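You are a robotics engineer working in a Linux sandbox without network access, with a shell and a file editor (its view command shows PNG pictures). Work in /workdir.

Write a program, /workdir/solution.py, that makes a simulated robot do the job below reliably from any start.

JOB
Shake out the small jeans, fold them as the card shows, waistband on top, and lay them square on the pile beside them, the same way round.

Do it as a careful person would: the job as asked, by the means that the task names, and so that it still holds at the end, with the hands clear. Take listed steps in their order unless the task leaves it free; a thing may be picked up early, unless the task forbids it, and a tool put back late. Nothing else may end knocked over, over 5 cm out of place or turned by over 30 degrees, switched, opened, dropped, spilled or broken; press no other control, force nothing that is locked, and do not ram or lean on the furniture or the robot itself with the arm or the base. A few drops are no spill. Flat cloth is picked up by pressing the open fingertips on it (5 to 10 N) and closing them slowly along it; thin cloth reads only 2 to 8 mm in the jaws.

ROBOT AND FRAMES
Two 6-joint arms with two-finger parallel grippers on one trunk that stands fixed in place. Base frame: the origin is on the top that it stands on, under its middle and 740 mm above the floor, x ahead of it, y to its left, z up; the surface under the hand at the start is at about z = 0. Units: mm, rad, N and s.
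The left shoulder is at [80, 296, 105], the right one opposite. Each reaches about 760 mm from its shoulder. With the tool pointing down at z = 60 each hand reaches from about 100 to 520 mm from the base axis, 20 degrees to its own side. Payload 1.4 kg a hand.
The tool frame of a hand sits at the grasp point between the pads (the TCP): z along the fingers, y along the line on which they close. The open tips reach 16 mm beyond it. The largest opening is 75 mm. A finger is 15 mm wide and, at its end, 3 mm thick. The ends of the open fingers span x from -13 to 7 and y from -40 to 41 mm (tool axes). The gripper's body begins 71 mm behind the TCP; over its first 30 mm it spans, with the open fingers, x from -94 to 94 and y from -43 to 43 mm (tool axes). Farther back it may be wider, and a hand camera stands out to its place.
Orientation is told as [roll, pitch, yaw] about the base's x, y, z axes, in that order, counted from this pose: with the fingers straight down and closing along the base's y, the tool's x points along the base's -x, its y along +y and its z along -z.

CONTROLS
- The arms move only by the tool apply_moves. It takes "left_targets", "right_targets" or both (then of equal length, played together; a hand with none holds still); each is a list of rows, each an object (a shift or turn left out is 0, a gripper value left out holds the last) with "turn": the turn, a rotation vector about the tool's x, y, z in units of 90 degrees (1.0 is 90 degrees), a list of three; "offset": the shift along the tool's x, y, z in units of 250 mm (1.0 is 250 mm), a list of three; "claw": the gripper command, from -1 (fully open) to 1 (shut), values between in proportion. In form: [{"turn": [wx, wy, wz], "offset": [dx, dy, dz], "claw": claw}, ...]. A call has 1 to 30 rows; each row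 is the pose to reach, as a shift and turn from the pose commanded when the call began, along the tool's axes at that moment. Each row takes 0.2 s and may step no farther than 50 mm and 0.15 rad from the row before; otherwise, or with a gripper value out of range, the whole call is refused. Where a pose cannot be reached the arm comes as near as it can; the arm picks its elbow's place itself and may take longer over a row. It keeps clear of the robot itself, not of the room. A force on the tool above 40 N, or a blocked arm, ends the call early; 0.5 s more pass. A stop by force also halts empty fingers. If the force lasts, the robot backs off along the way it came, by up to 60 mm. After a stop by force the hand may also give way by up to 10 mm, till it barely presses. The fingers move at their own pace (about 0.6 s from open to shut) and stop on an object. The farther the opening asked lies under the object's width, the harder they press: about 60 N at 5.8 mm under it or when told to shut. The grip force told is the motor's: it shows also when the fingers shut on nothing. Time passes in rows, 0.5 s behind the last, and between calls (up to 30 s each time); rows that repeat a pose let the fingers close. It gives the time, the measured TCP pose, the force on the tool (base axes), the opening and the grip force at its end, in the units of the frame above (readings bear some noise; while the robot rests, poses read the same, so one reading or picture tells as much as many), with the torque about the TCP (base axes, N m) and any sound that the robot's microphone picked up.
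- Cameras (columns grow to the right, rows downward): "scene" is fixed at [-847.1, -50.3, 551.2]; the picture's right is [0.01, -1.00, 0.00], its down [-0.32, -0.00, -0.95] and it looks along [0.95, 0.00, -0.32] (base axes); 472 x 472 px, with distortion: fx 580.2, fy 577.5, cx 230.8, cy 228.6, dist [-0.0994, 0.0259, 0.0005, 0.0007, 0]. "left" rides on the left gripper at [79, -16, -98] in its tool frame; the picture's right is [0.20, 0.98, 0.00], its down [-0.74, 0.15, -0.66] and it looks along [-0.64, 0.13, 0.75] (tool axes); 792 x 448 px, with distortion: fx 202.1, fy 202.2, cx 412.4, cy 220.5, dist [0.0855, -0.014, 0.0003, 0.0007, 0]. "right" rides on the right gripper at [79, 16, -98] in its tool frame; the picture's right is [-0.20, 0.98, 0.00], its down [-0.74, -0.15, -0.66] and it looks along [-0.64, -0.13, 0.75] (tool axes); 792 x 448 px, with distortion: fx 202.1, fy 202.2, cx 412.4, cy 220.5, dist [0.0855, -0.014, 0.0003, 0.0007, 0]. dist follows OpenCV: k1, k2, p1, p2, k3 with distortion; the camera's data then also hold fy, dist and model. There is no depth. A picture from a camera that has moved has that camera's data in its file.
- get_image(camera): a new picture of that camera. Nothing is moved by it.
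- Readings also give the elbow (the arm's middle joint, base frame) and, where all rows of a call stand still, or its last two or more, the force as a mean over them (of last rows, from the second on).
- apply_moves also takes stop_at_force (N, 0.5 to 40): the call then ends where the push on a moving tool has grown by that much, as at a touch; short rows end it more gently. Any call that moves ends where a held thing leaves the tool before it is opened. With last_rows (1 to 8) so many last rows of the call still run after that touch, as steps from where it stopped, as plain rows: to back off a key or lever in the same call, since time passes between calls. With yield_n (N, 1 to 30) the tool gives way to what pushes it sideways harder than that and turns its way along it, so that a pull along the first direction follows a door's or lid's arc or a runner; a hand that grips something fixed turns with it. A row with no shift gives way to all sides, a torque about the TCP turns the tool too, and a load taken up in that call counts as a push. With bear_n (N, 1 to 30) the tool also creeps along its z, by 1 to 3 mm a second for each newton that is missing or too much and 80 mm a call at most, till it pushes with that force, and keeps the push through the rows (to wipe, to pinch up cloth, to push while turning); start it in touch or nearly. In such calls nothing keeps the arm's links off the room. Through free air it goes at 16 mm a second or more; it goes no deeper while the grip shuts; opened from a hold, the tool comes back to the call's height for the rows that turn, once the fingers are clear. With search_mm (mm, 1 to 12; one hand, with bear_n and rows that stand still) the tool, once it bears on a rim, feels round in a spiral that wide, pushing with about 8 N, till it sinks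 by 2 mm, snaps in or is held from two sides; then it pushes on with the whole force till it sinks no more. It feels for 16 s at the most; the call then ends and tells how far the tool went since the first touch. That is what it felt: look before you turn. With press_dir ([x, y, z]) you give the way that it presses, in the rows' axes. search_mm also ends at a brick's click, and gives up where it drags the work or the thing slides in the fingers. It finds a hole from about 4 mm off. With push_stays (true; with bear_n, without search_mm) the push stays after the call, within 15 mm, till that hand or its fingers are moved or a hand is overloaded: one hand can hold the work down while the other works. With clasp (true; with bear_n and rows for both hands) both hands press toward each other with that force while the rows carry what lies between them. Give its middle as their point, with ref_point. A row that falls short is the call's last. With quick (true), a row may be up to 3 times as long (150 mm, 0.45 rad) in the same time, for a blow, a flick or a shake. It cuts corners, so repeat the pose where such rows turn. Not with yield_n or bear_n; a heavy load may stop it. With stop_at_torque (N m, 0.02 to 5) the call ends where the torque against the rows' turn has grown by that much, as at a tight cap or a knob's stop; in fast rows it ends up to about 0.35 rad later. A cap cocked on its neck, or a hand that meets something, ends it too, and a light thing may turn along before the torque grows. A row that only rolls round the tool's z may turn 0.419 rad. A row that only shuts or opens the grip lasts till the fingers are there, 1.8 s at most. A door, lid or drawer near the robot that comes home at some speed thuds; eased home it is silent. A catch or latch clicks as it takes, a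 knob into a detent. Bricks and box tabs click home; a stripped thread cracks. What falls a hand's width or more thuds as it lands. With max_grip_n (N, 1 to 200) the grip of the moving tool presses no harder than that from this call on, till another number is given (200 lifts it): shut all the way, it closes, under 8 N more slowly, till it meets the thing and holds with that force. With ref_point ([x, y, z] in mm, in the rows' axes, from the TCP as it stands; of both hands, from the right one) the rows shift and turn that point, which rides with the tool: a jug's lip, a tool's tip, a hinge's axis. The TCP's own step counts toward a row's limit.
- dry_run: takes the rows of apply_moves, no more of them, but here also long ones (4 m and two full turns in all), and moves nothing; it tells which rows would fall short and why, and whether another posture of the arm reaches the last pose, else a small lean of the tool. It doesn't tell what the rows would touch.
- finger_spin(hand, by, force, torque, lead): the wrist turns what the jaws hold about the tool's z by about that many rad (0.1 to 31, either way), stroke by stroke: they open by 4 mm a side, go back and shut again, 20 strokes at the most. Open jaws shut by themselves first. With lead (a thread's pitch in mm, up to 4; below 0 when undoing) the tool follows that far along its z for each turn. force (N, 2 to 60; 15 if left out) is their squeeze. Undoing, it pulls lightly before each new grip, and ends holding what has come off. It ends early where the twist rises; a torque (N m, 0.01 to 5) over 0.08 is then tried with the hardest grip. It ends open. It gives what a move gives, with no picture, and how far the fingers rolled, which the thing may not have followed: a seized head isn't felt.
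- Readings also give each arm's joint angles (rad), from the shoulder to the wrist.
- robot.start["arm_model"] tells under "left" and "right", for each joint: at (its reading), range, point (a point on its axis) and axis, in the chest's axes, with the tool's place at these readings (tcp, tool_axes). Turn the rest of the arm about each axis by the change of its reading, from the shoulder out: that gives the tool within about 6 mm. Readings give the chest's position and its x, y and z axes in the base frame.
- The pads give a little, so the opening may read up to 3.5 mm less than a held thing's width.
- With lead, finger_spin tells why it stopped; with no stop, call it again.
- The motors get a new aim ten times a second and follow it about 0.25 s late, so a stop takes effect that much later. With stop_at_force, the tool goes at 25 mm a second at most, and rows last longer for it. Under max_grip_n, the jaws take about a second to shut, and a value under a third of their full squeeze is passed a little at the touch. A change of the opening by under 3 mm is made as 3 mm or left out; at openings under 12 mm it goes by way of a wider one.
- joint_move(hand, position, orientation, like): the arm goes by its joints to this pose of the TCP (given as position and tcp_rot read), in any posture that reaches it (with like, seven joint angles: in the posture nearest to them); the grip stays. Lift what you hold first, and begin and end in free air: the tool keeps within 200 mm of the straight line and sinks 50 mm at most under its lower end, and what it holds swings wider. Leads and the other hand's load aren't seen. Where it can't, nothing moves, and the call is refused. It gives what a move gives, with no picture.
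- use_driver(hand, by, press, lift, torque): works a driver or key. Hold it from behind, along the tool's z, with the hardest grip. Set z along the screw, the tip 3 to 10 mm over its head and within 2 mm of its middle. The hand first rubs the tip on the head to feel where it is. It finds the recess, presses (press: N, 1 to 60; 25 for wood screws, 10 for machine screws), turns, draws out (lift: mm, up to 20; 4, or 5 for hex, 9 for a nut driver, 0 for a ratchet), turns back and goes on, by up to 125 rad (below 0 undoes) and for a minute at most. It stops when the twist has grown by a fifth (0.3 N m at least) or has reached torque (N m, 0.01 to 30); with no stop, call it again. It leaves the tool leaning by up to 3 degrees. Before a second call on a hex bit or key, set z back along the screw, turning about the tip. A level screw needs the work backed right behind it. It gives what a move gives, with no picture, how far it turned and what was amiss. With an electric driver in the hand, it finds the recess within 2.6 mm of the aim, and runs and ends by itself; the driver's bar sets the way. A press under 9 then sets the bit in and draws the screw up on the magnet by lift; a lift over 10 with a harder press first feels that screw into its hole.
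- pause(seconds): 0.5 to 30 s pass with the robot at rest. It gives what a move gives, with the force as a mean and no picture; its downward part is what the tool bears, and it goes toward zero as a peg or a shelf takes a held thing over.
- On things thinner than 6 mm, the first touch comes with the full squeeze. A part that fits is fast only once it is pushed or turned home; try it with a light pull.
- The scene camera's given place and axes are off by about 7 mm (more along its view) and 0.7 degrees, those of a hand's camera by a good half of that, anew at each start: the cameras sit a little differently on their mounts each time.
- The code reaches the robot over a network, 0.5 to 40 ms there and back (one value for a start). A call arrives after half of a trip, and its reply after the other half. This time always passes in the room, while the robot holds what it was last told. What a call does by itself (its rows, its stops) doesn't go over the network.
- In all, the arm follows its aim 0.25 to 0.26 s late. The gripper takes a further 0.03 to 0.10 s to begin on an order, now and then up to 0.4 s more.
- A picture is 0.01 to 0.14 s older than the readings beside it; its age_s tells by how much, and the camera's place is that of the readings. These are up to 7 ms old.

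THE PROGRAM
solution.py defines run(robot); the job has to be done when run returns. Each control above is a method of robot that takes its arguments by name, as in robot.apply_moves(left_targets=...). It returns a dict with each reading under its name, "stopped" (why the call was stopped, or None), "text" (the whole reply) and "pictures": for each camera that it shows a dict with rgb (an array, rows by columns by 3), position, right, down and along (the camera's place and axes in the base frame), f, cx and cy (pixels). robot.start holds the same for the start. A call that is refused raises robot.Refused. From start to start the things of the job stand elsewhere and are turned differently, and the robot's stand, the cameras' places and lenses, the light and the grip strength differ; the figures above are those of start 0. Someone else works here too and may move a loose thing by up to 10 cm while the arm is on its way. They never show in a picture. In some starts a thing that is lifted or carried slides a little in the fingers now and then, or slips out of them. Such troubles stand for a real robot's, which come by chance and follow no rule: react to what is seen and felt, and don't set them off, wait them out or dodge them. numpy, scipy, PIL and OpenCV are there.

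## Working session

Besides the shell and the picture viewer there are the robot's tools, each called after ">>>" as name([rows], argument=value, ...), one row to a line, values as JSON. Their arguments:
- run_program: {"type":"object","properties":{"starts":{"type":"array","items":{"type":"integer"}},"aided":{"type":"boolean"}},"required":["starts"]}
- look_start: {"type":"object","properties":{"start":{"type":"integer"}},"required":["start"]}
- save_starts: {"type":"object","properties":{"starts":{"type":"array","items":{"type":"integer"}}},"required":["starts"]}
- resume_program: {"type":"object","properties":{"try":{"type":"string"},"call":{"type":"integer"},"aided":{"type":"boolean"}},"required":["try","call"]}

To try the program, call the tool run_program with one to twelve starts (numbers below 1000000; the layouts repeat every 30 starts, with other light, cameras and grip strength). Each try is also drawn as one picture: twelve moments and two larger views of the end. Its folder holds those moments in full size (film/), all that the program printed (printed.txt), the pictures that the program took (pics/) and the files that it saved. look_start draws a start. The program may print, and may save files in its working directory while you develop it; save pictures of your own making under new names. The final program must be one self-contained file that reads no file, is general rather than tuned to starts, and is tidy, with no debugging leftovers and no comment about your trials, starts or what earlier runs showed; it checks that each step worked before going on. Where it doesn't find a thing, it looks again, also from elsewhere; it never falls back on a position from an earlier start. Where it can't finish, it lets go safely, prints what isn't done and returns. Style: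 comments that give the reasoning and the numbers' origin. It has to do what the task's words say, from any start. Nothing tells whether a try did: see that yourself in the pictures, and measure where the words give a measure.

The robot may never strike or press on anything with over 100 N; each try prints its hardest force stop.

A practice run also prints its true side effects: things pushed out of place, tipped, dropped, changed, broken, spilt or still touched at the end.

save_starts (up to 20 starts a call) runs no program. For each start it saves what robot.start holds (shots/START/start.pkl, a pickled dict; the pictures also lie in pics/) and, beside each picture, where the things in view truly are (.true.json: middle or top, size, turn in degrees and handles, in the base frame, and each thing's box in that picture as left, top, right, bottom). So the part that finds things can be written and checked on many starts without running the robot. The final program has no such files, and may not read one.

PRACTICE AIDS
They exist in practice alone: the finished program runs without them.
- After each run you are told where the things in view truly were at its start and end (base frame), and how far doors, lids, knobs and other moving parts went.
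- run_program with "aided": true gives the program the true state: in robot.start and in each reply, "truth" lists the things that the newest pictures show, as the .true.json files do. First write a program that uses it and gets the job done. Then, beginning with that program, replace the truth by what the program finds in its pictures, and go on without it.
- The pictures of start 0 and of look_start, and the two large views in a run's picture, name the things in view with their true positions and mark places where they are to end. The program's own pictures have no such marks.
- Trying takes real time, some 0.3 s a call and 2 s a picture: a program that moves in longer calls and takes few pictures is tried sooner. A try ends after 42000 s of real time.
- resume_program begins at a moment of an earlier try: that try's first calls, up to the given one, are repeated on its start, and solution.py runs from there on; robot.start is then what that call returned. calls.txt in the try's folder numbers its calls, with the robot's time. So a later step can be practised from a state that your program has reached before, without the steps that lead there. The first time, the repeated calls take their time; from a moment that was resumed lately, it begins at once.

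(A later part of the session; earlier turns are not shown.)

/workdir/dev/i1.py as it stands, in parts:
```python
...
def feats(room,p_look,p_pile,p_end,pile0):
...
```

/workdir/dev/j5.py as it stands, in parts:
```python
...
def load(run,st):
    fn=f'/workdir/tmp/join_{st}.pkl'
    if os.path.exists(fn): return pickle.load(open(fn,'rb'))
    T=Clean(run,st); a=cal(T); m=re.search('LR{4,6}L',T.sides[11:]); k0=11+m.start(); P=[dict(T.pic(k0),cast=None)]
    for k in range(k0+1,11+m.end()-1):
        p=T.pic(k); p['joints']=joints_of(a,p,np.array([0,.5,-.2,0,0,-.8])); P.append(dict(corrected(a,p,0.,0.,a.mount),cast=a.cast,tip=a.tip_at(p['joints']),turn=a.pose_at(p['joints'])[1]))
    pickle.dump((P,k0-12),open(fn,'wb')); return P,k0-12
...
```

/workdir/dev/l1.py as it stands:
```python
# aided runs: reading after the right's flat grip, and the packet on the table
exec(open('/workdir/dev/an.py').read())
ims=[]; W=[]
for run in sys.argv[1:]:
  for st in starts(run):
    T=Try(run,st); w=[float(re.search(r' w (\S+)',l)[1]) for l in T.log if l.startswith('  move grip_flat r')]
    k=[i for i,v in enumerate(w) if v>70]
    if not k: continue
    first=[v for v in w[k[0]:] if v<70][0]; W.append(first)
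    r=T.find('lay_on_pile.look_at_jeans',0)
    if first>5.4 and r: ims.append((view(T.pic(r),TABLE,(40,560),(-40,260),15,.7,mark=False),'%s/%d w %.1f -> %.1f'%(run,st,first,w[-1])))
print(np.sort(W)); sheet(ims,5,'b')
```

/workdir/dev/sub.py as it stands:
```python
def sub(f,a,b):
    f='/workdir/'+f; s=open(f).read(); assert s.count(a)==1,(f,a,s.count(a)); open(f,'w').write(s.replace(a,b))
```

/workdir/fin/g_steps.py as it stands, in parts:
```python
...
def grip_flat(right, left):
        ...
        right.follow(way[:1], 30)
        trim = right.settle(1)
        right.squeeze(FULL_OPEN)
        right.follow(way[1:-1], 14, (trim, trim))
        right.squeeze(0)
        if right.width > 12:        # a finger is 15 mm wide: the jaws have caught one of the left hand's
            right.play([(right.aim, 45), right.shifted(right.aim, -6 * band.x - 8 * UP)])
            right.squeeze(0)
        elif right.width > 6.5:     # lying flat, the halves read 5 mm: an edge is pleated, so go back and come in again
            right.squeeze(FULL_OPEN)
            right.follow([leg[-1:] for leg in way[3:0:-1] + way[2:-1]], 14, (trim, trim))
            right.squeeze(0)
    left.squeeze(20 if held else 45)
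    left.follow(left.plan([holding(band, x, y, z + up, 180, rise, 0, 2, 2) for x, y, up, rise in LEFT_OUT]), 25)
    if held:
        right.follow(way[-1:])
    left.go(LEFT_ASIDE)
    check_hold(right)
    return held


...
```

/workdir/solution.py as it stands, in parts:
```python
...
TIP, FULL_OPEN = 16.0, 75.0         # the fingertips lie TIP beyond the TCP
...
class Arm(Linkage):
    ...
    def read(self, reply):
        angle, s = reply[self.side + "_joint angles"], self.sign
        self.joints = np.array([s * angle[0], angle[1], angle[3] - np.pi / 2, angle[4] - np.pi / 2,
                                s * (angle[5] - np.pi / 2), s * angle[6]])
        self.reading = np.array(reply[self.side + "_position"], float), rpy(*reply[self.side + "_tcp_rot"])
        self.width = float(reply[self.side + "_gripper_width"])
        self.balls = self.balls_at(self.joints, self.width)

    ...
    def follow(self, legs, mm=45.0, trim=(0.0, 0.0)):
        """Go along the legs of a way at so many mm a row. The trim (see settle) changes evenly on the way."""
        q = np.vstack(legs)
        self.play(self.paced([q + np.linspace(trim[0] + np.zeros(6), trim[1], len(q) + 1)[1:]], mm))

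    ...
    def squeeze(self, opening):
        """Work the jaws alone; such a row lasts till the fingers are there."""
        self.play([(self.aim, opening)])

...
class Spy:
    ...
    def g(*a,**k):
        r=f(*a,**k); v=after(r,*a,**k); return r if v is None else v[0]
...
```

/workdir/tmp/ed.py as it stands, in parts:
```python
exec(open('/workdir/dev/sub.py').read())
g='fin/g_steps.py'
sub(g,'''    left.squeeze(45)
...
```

View /workdir/tmp/b.png

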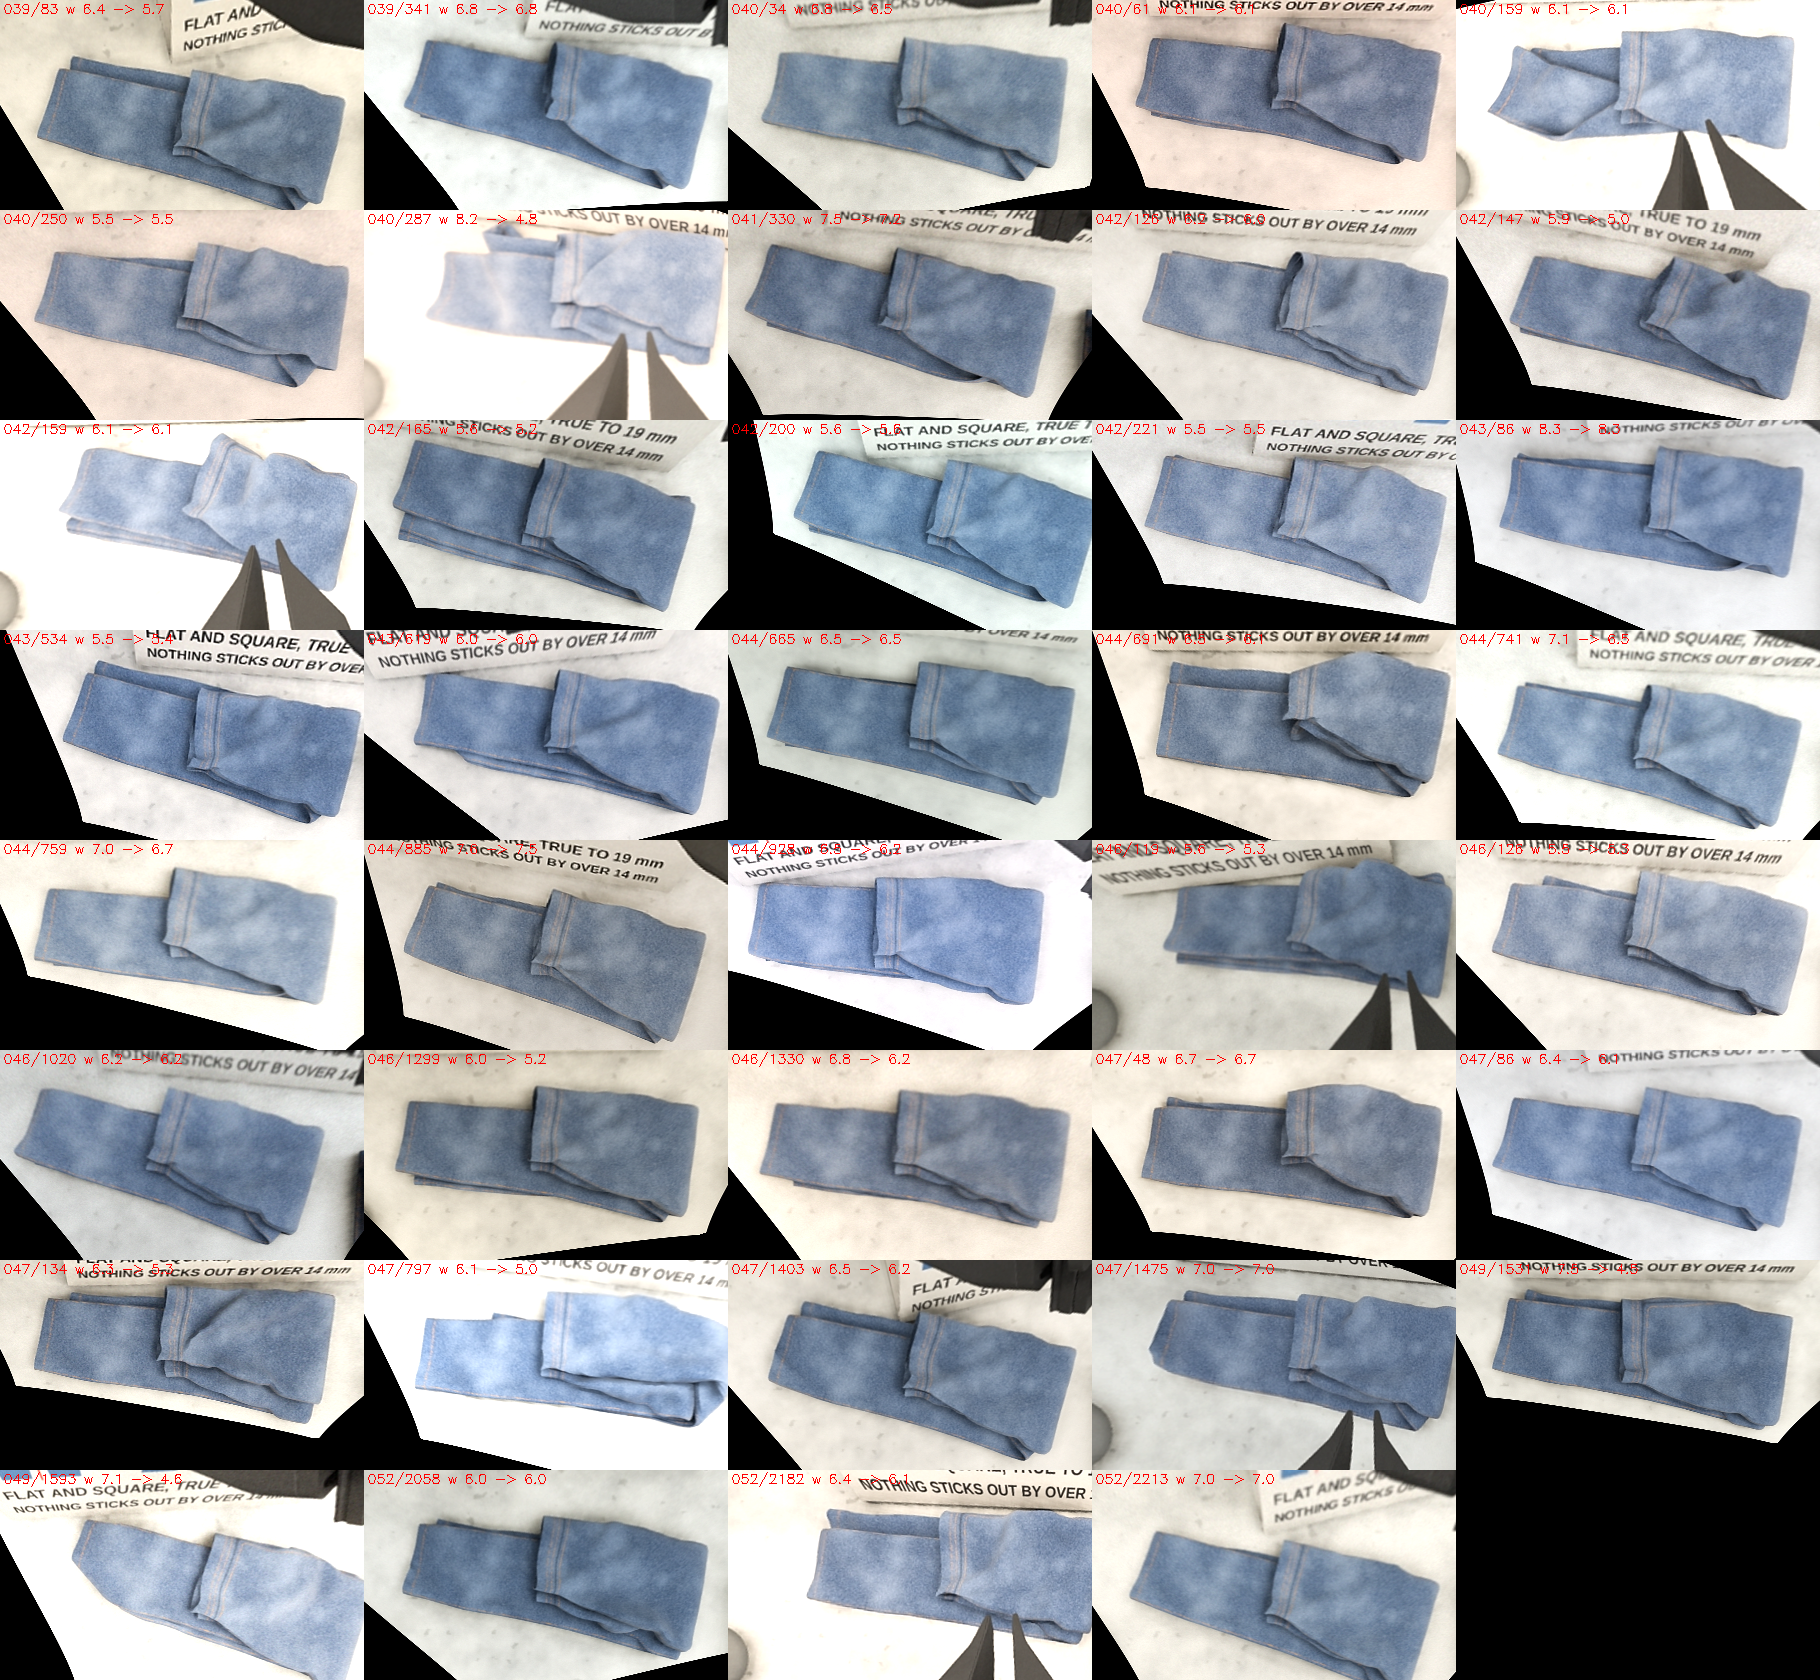

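```bash
cd /workdir; python3 - <<'E'
exec(open('dev/sub.py').read())
sub('fin/g_steps.py','''        elif right.width > 6.5:     # lying flat, the halves read 5 mm: an edge is pleated, so go back and come in again
            right.squeeze(FULL_OPEN)
            right.follow([leg[-1:] for leg in way[3:0:-1] + way[2:-1]], 14, (trim, trim))
            right.squeeze(0)
''','')
E
dev/mk.sh; cat dev/i1.py; cat dev/i2.py; sed -n '/^def find_band/,/^def /p' solution.py; sed -n '/^def find_pile/,/^def /p' solution.py; nproc
```

```text
# features before the last carry against the landing
src=open('/workdir/dev/h3.py').read().split("if __name__")[0]; exec(src)
def feats(room,p_look,p_pile,p_end,pile0):
    room.pile=None; pile=find_pile(room,p_pile,pile0.origin,69.)
    if pile is None: return None
    room.pile=pile; ch=Chart(p_look,20.); pts=max(loose_cloth(room,ch),key=len); band=find_band(ch,pts,TABLE.x)
    if band is None: return None
    x,y=band.of(pts); L=x.max()
    mid=lambda a,b:np.percentile(y[(x>a)&(x<b)],[1,99])
    hem=mid(x.min()+20,x.min()+50); knee=mid(-45,-20); bnd=mid(10,30); fold=mid(L-60,L-30)
    ac=np.arange(-55,56,10); fs=np.degrees(np.polyfit(ac,[x[abs(y-m)<3].max(initial=0) for m in ac],1)[0])
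    al=np.arange(20,L-40,10); far=np.degrees(np.polyfit(al,[y[abs(x-m)<3].max(initial=0) for m in al],1)[0])
    e=nearest(patches(room,Chart(p_end,100.).denim),pile.middle.origin); ex,ey=pile.middle.of(e); F=find_packet(room,p_end)
    return dict(bx=band.origin[0],by=band.origin[1],ang=np.degrees(band.angle-TABLE.angle),L=L,hemL=-x.min(),hem=hem.mean(),hemW=np.ptp(hem),knee=knee.mean(),bnd=bnd.mean(),bndW=np.ptp(bnd),foldW=np.ptp(fold),fs=fs,far=far,pu=TABLE.of(pile0.origin)[0],
      pa=np.degrees(pile.middle.angle-pile0.angle),px=pile0.of(pile.middle.origin)[0],py=pile0.of(pile.middle.origin)[1],
      turn=np.degrees(F.angle-pile.middle.angle),cx=pile.middle.of(F.origin)[0],cy=pile.middle.of(F.origin)[1],x0=np.percentile(ex,.2),x1=np.percentile(ex,99.8))
fn='tmp/feats.pkl'; D=pickle.load(open(fn,'rb')) if os.path.exists(fn) else {}
for run in sys.argv[1:]:
  for st in starts(run):
    if (run,st) in D: continue
    try:
      if os.path.exists(f'runs/{run}_start{st}/rec.pkl'):
        T=Try(run,st); r=T.find('inspect',-1,'right')
        if r is None: continue
        f=feats(T.room,T.pic(T.find('lay_on_pile.look_at_jeans.*',-1,'right')),T.pic(T.find('lay_on_pile.look_at_pile',0)),T.pic(r),T.pile)
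      else:
        T=Clean(run,st); a=cal(T); T.room.card=Card(TABLE.moved(380,270),230.); p=T.pic(-3)
        rng=np.random.default_rng(0); best=None
        for k in range(30):
            q=joints_of(a,p,rng.uniform([-.5,-1,-.8,-1.4,-1,-1.9],[1.2,.6,.8,-.2,1,1.9])); err=length(a.camera_on(*a.reading_at(q))[0]-p['position'])+200*abs(a.camera_on(*a.reading_at(q))[1]-axes_of(p)).max()
            if err<3 and (q>Q_LOW-.1).all() and (q<Q_HIGH+.1).all(): best=q; break
        p['joints']=best; p=dict(corrected(a,p,0.,0.,a.mount),cast=a.cast)
        f=feats(T.room,p,true_pic(T,a,T.after),true_pic(T,a,-1),T.pile)
      if f: D[run,st]=f
      else: print(run,st,'none')
    except Exception as e: print(run,st,repr(e))
    pickle.dump(D,open(fn,'wb'))
import pickle,numpy as np,itertools,sys
D=pickle.load(open('tmp/feats.pkl','rb')); D={k:v for k,v in D.items() if k!=('049',1500)}
K=list(next(iter(D.values()))); X=np.array([[v[k] for k in K] for v in D.values()])
if len(sys.argv)>1:
  print(' '*9+''.join('%6s'%k for k in K))
  for k,x in zip(D,X):
    if k[0] in sys.argv[1:]: print('%9s'%f'{k[0]}/{k[1]}'+''.join('%6.0f'%v for v in x))
print(len(X)); print(' '*9+''.join('%6s'%k for k in K)); print('mean     '+''.join('%6.1f'%v for v in X.mean(0))); print('sd       '+''.join('%6.1f'%v for v in X.std(0)))
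C=np.corrcoef(X.T); F=K[:K.index('turn')]
for t in K[len(F):]:
    print('%9s'%t+''.join('%6.2f'%v for v in C[K.index(t)]))
for t in ('turn','cx','cy','x1'):
    y=X[:,K.index(t)]; S=[]
    def loo(S):
        A=np.c_[np.ones(len(X)),X[:,[K.index(s) for s in S]]-X[:,[K.index(s) for s in S]].mean(0)]; H=A@np.linalg.pinv(A); r=(y-H@y)/(1-np.diag(H)); return np.sqrt((r**2).mean()),np.linalg.pinv(A)@y
    print(t,round(y.std(),2))
    for _ in range(4):
        S.append(min((f for f in F if f not in S),key=lambda f:loo(S+[f])[0])); e,c=loo(S); print('   ',S,round(e,2),c.round(3))
def find_band(chart, points, towards_fold):
    """Axes where the edge of the band, laid back on the legs, crosses their middle line; x points at the fold."""
    middle, long, _ = box(points)
    middle = middle.moved(0, 0, 180 * (middle.x @ towards_fold < 0))
    near = length(Chart.POINTS - middle.origin) < 110
    cells, blue = Chart.POINTS[near], chart.blue[near]

    def blueness(line):
        x, y = line.of(cells)
        return blue[(abs(x) < 7) & (abs(y - 10) < 28)].mean()

    # Its two rows of yellow stitches, 20 mm inside the edge, make the least blue stripe across the cloth.
    lines = [middle.moved(x, 0, turn) for x in range(-50, 70, 2) for turn in range(-15, 16, 5)]
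    scores = [blueness(line) for line in lines]
    if long < 2 * FOLDED_LENGTH and min(scores) < np.median(scores) - 0.05:
        edge = Frame(lines[np.argmin(scores)].origin, middle.angle).moved(-20, 0)
        middle, long, _ = outline(points[edge.of(points)[0] > 0], edge)
        return middle.moved(middle.of(edge.origin)[0], 0)


def changed(before, after, place):
def find_pile(room, pic, near, top):
    """The pile that stands near a place, if its top lies at this height."""
    # What is denim both at the height of its top and of its foot is its plan, without the sides that the picture shows.
    chart = Chart(pic, top - 8)
    points = nearest(patches(room, chart.denim & Chart(pic, 8.0).denim), near)
    if room.pile and area(points) > 1.2 * room.pile.length * room.pile.width:       # the jeans lie close behind its edge
        points = points[room.pile_gap(points) < 5]
    if not len(points):
        return None
    middle, long, wide = box(points)
    if abs(long - FOLDED_LENGTH) > 45 or abs(wide - FOLDED_WIDTH) > 50:
        return None
    # The least blue spots are the yellow stitches and the label, and they crowd at the waistband.
    x, y = middle.of(Chart.POINTS)
    inner = (abs(x) < long / 2 - 14) & (abs(y) < wide / 2 - 45)
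    stitches = x[inner & (chart.blue < np.percentile(chart.blue[inner], 4))]
    return Pile(middle.moved(0, 0, 180 * (np.median(stitches) < 0)), long, wide, top)


def pile_top(pics, near):
2
```

```bash
cd /workdir; time python3 dev/i1.py 057 058 065 068 069 2>&1 | tail; python3 - <<'E'
import pickle,numpy as np
D=pickle.load(open('tmp/feats.pkl','rb'))
for r in sorted({k[0] for k in D}):
    v=[x for k,x in D.items() if k[0]==r]; print(r,len(v),*['%s %.1f±%.1f'%(t,np.mean([x[t] for x in v]),np.std([x[t] for x in v])) for t in('turn','cx','cy','x0','x1')])
E
sed "s/if k!=('049',1500)/if k[0]>='057' and k!=('065',3794)/" dev/i2.py > dev/l2.py; python3 dev/l2.py 057 058 065 068 069
```

```text
058 3453 TypeError("unsupported operand type(s) for -: 'NoneType' and 'float'")
045 12 turn 0.7±3.3 cx 4.5±4.1 cy 2.0±5.6 x0 -117.1±5.7 x1 127.9±5.7
046 12 turn 0.4±3.0 cx 3.5±3.8 cy 0.7±6.1 x0 -119.3±5.4 x1 127.6±5.6
047 12 turn 0.3±2.7 cx 1.5±8.1 cy 3.3±4.5 x0 -119.8±8.6 x1 123.7±10.3
048 12 turn 2.6±2.2 cx 1.7±5.7 cy 0.1±4.3 x0 -120.6±5.9 x1 125.8±8.5
049 12 turn 1.6±3.1 cx 3.6±6.8 cy 1.3±4.2 x0 -119.2±6.2 x1 128.5±10.9
052 12 turn 0.7±2.6 cx 4.0±4.6 cy 1.2±6.6 x0 -118.3±4.7 x1 127.0±6.3
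053 12 turn 1.6±2.8 cx 3.9±4.7 cy -0.0±5.5 x0 -117.0±5.2 x1 127.0±5.6
054 12 turn 2.4±3.5 cx 3.2±6.3 cy -1.2±6.7 x0 -119.3±7.7 x1 126.9±8.2
057 12 turn 1.8±3.2 cx -0.0±5.2 cy -0.3±5.5 x0 -121.2±4.8 x1 122.2±7.1
058 11 turn 0.7±2.8 cx -2.4±5.8 cy 2.5±4.6 x0 -121.4±6.5 x1 118.2±7.0
065 6 turn 1.0±3.2 cx 6.2±7.3 cy -2.4±7.3 x0 -116.0±1.8 x1 128.0±10.7
068 12 turn 1.6±2.2 cx 0.2±6.7 cy 0.3±4.7 x0 -120.1±7.8 x1 121.9±8.2
069 12 turn 0.6±3.2 cx 2.2±4.2 cy 0.3±3.2 x0 -118.5±6.4 x1 124.3±5.3
             bx    by   ang     L  hemL   hem  hemW  knee   bnd  bndW foldW    fs   far    pu    pa    px    py  turn    cx    cy    x0    x1
 057/2988   314  -156   354   230   182    10   110     4     9   137   154     3     1   689     0    -3    -5    -2     1     7  -120   120
 057/3019   289  -120   347   230   187   -26   105   -21    -3   142   163    -3     5   689     0    -1     0     3     6    -2  -116   130
 057/3050   305  -119   343   232   190   -26   104   -22    -3   150   165    -1     4   739     0    -4    -0     4     4     6  -123   127
 057/3081   296  -122   347   229   179   -24   105   -20    -3   144   158    -2     5   689     0    -4     0     1     1    -2  -119   123
 057/3112   303  -108   344   220   192   -30   115   -21    -5   158   165    -2     2   689     0    -0    -3     6     5   -13  -115   129
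 057/3143   288  -139   342   231   188   -24   117   -18    -3   139   165    -6     6   689     0     1    -3     8     7    -8  -120   136
 057/3174   333  -145   344   220   193   -23   119   -20    -4   150   154    -2     3   689     0    -3    -1     3    -3     2  -120   116
 057/3205   313  -123   347   227   186   -30   108   -21    -3   147   154    -2     3   689     0    -2    -1     1     0     1  -119   123
 057/3236   325  -126   349   225   195   -39   114   -30    -5   164   160    -2     2   689    -2    -4     0     0   -12    -2  -134   109
 057/3267   299  -132   344   227   191   -20    97   -21    -3   151   160    -1     4   689     0    -2    -1    -1     1     0  -119   121
 057/3298   283  -106   349   234   182   -25   104   -22    -2   151   169    -2     5   689     0    -2    -1    -4    -4     2  -127   117
 057/3329   334  -129   351   221   184   -29   104   -21    -3   146   155    -2     3   689     0    -2     0     3    -5     5  -123   115
 058/3360   288  -107   352   230   201     3    95     7     1   137   180     1     9   639     0    -2    -3    -3   -10     6  -124   108
 058/3391   302  -109   350   226   195   -24   103   -18    -2   143   159    -1     5   689     0    -3    -1     1    -3     2  -122   118
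 058/3422   335   -90   353   221   201   -18   105   -14    -7   139   159    -3     6   689    -2    -2    -3     5     8    -2  -116   134
 058/3484   294  -147   350   221   201   -24   116   -17    -1   145   163    -2     7   689     0    -2    -2     1     1     1  -115   119
 058/3515   323   -80   356   234   179   -11   113   -10    -2   134   159    -2     6   689    -2    -7     2     0   -13     5  -136   111
 058/3546   290  -126   342   227   190   -35   107   -26    -4   154   162    -3     4   689     0    -4    -1    -3     1     7  -119   121
 058/3577   296  -143   346   223   197   -30   101   -20    -3   152   165    -3     4   689     0    -3    -2    -0     4     0  -112   122
 058/3608   289  -123   349   228   191   -27   102   -20    -2   145   167    -2     5   739     0    -4    -0     2    -8     7  -129   109
 058/3639   298  -111   350   224   191   -36    98   -29    -2   152   156    -1     2   689     0    -3    -3    -1    -4     7  -124   118
 058/3670   310  -118   353   222   192   -18   113   -12    -1   144   161    -1     5   689     0    -2     0     1    -2     3  -119   117
 058/3701   319  -158   342   224   200   -16   123   -10    -1   145   157     4     2   689     0    -2    -1     6    -1    -9  -119   123
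 065/3732   311  -126   356   235   171    -5   119     3    -1   134   166     1     7   739    -1    -7    -1     3     5    -3  -116   130
 065/3763   309  -133   347   225   196   -27   108   -24    -4   150   156    -2     3   689     0    -3    -3     3     2    -3  -118   124
 065/3825   310  -134   342   221   198   -27   107   -21    -2   151   163    -3     4   689     0    -3    -3     4     1    -1  -118   120
 065/3856   290  -152   354   223   185    -5   109    -6     4   133   153     3     3   689     0    -2    -2    -1     2     6  -113   117
 065/3887   301  -124   348   225   200   -24   103   -21    -3   141   166    -2     6   689    -2    -5    -1     2     5     4  -115   127
 068/1686   303  -127   344   224   197   -27   108   -20    -1   155   166    -2     3   689     0    -3    -1     3     1    -4  -118   122
 068/1748   315  -104   349   230   186   -28   106   -21    -4   142   152    -4     4   739    -1    -7    -1     1    -8    10  -130   110
 068/1779   297  -121   355   228   192   -26   107   -21    -2   155   176    -3     5   689     0    -2    -3     3    -4    -6  -125   119
 068/2306   310  -135   358   224   191     4   130     2     3   148   172     3     4   689     0    -5     0    -3    -8     6  -130   112
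 068/2399   294  -151   348   213   205   -12   125    -6    -5   143   159    -2     5   689     0    -7     0     2    12     0  -102   128
 068/3112   296  -138   345   225   185   -21   109   -13    -1   149   170    -2     5   689     0    -0    -1     2     1    -2  -117   121
 068/3143   282  -152   345   230   194   -15    93   -10    -3   141   164    -4     6   689     0     1    -4     4     9    -1  -114   134
 068/3329   304  -141   349   223   187   -25   117   -19    -3   144   154    -0     4   689     0    -3    -3     1    -3     1  -122   118
 068/3453   297  -118   346   241   185   -31   108   -22    -4   151   163    -2     3   689     0    -0     0    -1     6     0  -121   135
 068/3515   307   -90   349   236   188   -20   101   -18    -3   139   164    -3     6   689     0    -8     2    -1    -6     5  -127   115
 068/3732   308  -142   350   228   187   -18   121   -11    -2   144   168    -2     6   739     0    -5    -1     1    -5    -1  -124   116
 068/3794   290  -156   348   224   187   -28   118   -17    -3   148   171    -5     4   689     0    -3     0     5     8    -6  -112   132
 069/3918   293  -125   352   230   188   -17   107   -15    -2   139   167    -4     6   689     0    -1    -3     2     6     4  -118   131
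 069/3949   294  -148   356   225   190    -5   109    -8     7   155   137     4    -5   689     0    -3    -1    -2     3     0  -114   120
 069/3980   317  -128   344   228   196   -35   123   -24    -4   154   157    -6     3   739     0    -2    -4     1     8     4  -111   127
 069/4011   305  -175   356   224   182    13   104     2    13   146   148     8    -6   689     0    -6    -2    -4     6     4  -109   119
 069/4042   302  -122   352   232   179     6   156     5     2   158   182     2     4   689     0    -0    -2    -0    -1     0  -123   123
 069/4073   270  -123   344   234   175   -13   127   -15    -5   139   159    -4     5   689     0    -0    -3     7     1    -7  -127   131
 069/4104   281  -149   344   221   203    -7   121    -3    -0   151   176    -2     5   689     0    -2    -1     0     7    -5  -109   125
 069/4135   318  -140   359   224   185    -7   110    -6     6   148   160     3    -0   689     0    -2     0    -1    -0     1  -119   121
 069/4166   297  -123   351   228   200   -17   101   -16    -1   146   165     0     4   689     0    -5     0     2    -7    -1  -130   118
 069/4197   318  -111   342   232   186   -21   106   -15    -4   135   156    -5     4   689     0    -3    -1     6     6     1  -120   134
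 069/4228   285  -113   347   229   182   -26   107   -20    -4   148   164    -2     4   689     0    -3    -1    -3    -2     3  -122   118
 069/4259   299  -156   350   230   181   -27   122   -21    -3   151   156     2     3   689     0    -1    -1    -1     1    -0  -120   124
52
             bx    by   ang     L  hemL   hem  hemW  knee   bnd  bndW foldW    fs   far    pu    pa    px    py  turn    cx    cy    x0    x1
mean      302.4-128.7 348.7 226.9 189.8 -19.5 110.7 -15.1  -1.6 146.2 161.9  -1.3   3.9 694.2  -0.2  -3.1  -1.0   1.3   0.4   0.6-119.9 121.9
sd         13.9  18.9   4.6   4.9   7.4  11.9  10.4   8.9   3.6   6.7   7.8   2.7   2.5  17.6   0.5   2.0   1.4   2.8   5.6   4.6   6.4   7.1
     turn  0.08  0.02 -0.47 -0.11  0.12 -0.29  0.15 -0.23 -0.51 -0.17  0.06 -0.51  0.30  0.15 -0.06  0.28 -0.15  1.00  0.34 -0.63  0.11  0.56
       cx -0.23 -0.40 -0.31 -0.16  0.12  0.02  0.07  0.05 -0.04 -0.07 -0.08 -0.16 -0.10  0.05  0.21  0.30 -0.32  0.34  1.00 -0.37  0.87  0.87
       cy  0.15  0.18  0.33  0.14 -0.10  0.13 -0.27  0.07  0.28 -0.23 -0.20  0.16 -0.05  0.16 -0.08 -0.41  0.11 -0.63 -0.37  1.00 -0.26 -0.52
       x0 -0.19 -0.56 -0.18 -0.48  0.29  0.12  0.04  0.18  0.14  0.00 -0.13  0.04 -0.20 -0.08  0.28  0.17 -0.29  0.11  0.87 -0.26  1.00  0.54
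       x1 -0.20 -0.13 -0.36  0.14 -0.04 -0.09  0.12 -0.06 -0.26 -0.13  0.03 -0.33  0.08  0.02  0.09  0.43 -0.28  0.56  0.87 -0.52  0.54  1.00
turn 2.82
    ['bnd'] 2.5 [ 1.267 -0.402]
    ['bnd', 'by'] 2.45 [ 1.267 -0.502 -0.041]
    ['bnd', 'by', 'bndW'] 2.39 [ 1.267 -0.54  -0.049 -0.113]
    ['bnd', 'by', 'bndW', 'px'] 2.34 [ 1.267 -0.504 -0.042 -0.127  0.308]
cx 5.57
    ['by'] 5.35 [ 0.353 -0.117]
    ['by', 'fs'] 5.01 [ 0.353 -0.166 -0.814]
    ['by', 'fs', 'py'] 5.02 [ 0.353 -0.149 -0.742 -0.723]
    ['by', 'fs', 'py', 'far'] 5.06 [ 0.353 -0.138 -0.895 -0.737 -0.336]
cy 4.58
    ['px'] 4.35 [ 0.623 -0.928]
    ['px', 'bnd'] 4.3 [ 0.623 -0.868  0.301]
    ['px', 'bnd', 'by'] 4.15 [ 0.623 -0.727  0.497  0.076]
    ['px', 'bnd', 'by', 'hem'] 4.16 [ 0.623 -0.737  0.764  0.08  -0.101]
x1 7.1
    ['px'] 6.73 [121.905   1.491]
    ['px', 'fs'] 6.57 [121.905   1.356  -0.726]
    ['px', 'fs', 'by'] 6.46 [ 1.21905e+02  1.18200e+00 -1.00900e+00 -9.20000e-02]
    ['px', 'fs', 'by', 'bndW'] 6.47 [ 1.21905e+02  1.32400e+00 -9.83000e-01 -9.90000e-02 -2.26000e-01]
real	0m20.179s
user	0m17.225s
sys	0m2.174s
```

```bash
cd /workdir; sed -n '/^def box/,/^def patches/p' solution.py | head -60; grep -n "outline(" solution.py; python3 - <<'E'
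import pickle,numpy as np
D=pickle.load(open('tmp/feats.pkl','rb'))
for k in(('049',1500),('065',3794),('045',1361)): D.pop(k,None)
for name,sel in(('old',lambda r:r<'052'),('mid',lambda r:'052'<=r<'057'),('new',lambda r:r>='057')):
    V=[v for k,v in D.items() if sel(k[0])]; g=lambda t:np.array([v[t] for v in V]); y=g('turn')
    print(name,len(V),'%.1f±%.2f'%(y.mean(),y.std()))
    for n,x in(('fs',g('fs')),('far',g('far')),('tt',(g('far')-4-g('fs'))/2),('ang',g('ang')%360-349),('bnd',g('bnd'))):
        x=(x+180)%360-180; c=np.polyfit(x,y,1); print('   ',n,'mean %.1f sd %.1f'%(x.mean(),x.std()),c.round(2),'res %.2f'%(y-np.polyval(c,x)).std(),'cy slope %.2f'%np.polyfit(x,g('cy'),1)[0])
E
```

```text
def box(points):
    """The smallest rectangle round some points: axes at its middle with x along it, its length and its width."""
    middle, size, angle = cv2.minAreaRect(points[:, :2].astype(np.float32))
    return Frame(middle, np.radians(angle + 90 * (size[1] > size[0]))), max(size), min(size)


def outline(points, along):
    """Like box, for a packet that lies roughly along some axes; its middle line, not one edge, sets the direction."""
    x, y = along.of(points)
    marks = np.linspace(x.min() + 30, x.max() - 30, 12)
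    middles = [np.percentile(y[abs(x - mark) < 4], [1, 99]).mean() for mark in marks]
    along = along.moved(0, 0, np.degrees(np.arctan(np.polyfit(marks, middles, 1)[0])))
    xs, ys = (np.percentile(v, [0.2, 99.8]) for v in along.of(points))
    return along.moved(xs.mean(), ys.mean()), np.ptp(xs), np.ptp(ys)


def squareness(points):
    return area(points) / np.prod(box(points)[1:])


def cloth_in(room, pics):
    """The pieces of denim on which most of the pictures agree, the squarest first."""
    charts = [Chart(pic, 15.0) for pic in pics]
    agreed = 2 * np.sum([chart.denim for chart in charts], 0) > np.sum([chart.seen for chart in charts], 0)
    return sorted(patches(room, agreed & (TABLE.of(Chart.POINTS)[0] > 25)), key=squareness, reverse=True)


def find_pile(room, pic, near, top):
    """The pile that stands near a place, if its top lies at this height."""
    # What is denim both at the height of its top and of its foot is its plan, without the sides that the picture shows.
    chart = Chart(pic, top - 8)
    points = nearest(patches(room, chart.denim & Chart(pic, 8.0).denim), near)
    if room.pile and area(points) > 1.2 * room.pile.length * room.pile.width:       # the jeans lie close behind its edge
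        points = points[room.pile_gap(points) < 5]
    if not len(points):
        return None
    middle, long, wide = box(points)
    if abs(long - FOLDED_LENGTH) > 45 or abs(wide - FOLDED_WIDTH) > 50:
        return None
    # The least blue spots are the yellow stitches and the label, and they crowd at the waistband.
    x, y = middle.of(Chart.POINTS)
    inner = (abs(x) < long / 2 - 14) & (abs(y) < wide / 2 - 45)
    stitches = x[inner & (chart.blue < np.percentile(chart.blue[inner], 4))]
    return Pile(middle.moved(0, 0, 180 * (np.median(stitches) < 0)), long, wide, top)


def pile_top(pics, near):
    """The height at which the pictures agree on the stitches of the top pair."""
    x, y = np.meshgrid(np.arange(-150, 150, 2.5), np.arange(-150, 150, 2.5))
    return max(np.arange(30, 130, 3.0), key=lambda z: agreement(pics, Frame(near, 0).at(x, y, z), 0.05).sum())


def heap_axes(points):
    """Axes at the middle of the heap, with x pointing away from the leg that trails out of it."""
    middle = points.mean(0)
    far = length(points - middle)
    leg = points[(far > far.max() - 110) & (length(points - points[far.argmax()]) < 180)]
    return Frame(middle, bearing(middle - leg.mean(0)))


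738:def outline(points, along):
841:        middle, long, _ = outline(points[edge.of(points)[0] > 0], edge)
old 58 1.3±2.84
    fs mean -1.2 sd 2.2 [-0.64  0.55] res 2.48 cy slope 0.50
    far mean 3.6 sd 1.8 [ 0.62 -0.88] res 2.62 cy slope -0.68
    tt mean 0.4 sd 1.5 [1.12 0.9 ] res 2.30 cy slope -1.02
    ang mean -0.1 sd 4.5 [-0.2  1.3] res 2.69 cy slope 0.39
    bnd mean -2.6 sd 2.9 [0.03 1.4 ] res 2.84 cy slope 0.09
mid 36 1.6±3.05
    fs mean -1.6 sd 2.1 [-0.37  1.  ] res 2.96 cy slope 0.09
    far mean 3.8 sd 1.6 [ 0.57 -0.58] res 2.91 cy slope -1.27
    tt mean 0.7 sd 1.3 [0.84 1.01] res 2.84 cy slope -1.01
    ang mean -0.1 sd 4.0 [-0.03  1.58] res 3.05 cy slope 0.08
    bnd mean -3.1 sd 2.6 [-0.09  1.3 ] res 3.05 cy slope 0.33
new 52 1.3±2.82
    fs mean -1.3 sd 2.7 [-0.53  0.58] res 2.43 cy slope 0.27
    far mean 3.9 sd 2.5 [ 0.34 -0.05] res 2.69 cy slope -0.08
    tt mean 0.6 sd 2.3 [0.56 0.93] res 2.51 cy slope -0.23
    ang mean -0.3 sd 4.6 [-0.29  1.18] res 2.49 cy slope 0.33
    bnd mean -1.6 sd 3.6 [-0.4   0.63] res 2.43 cy slope 0.36
```

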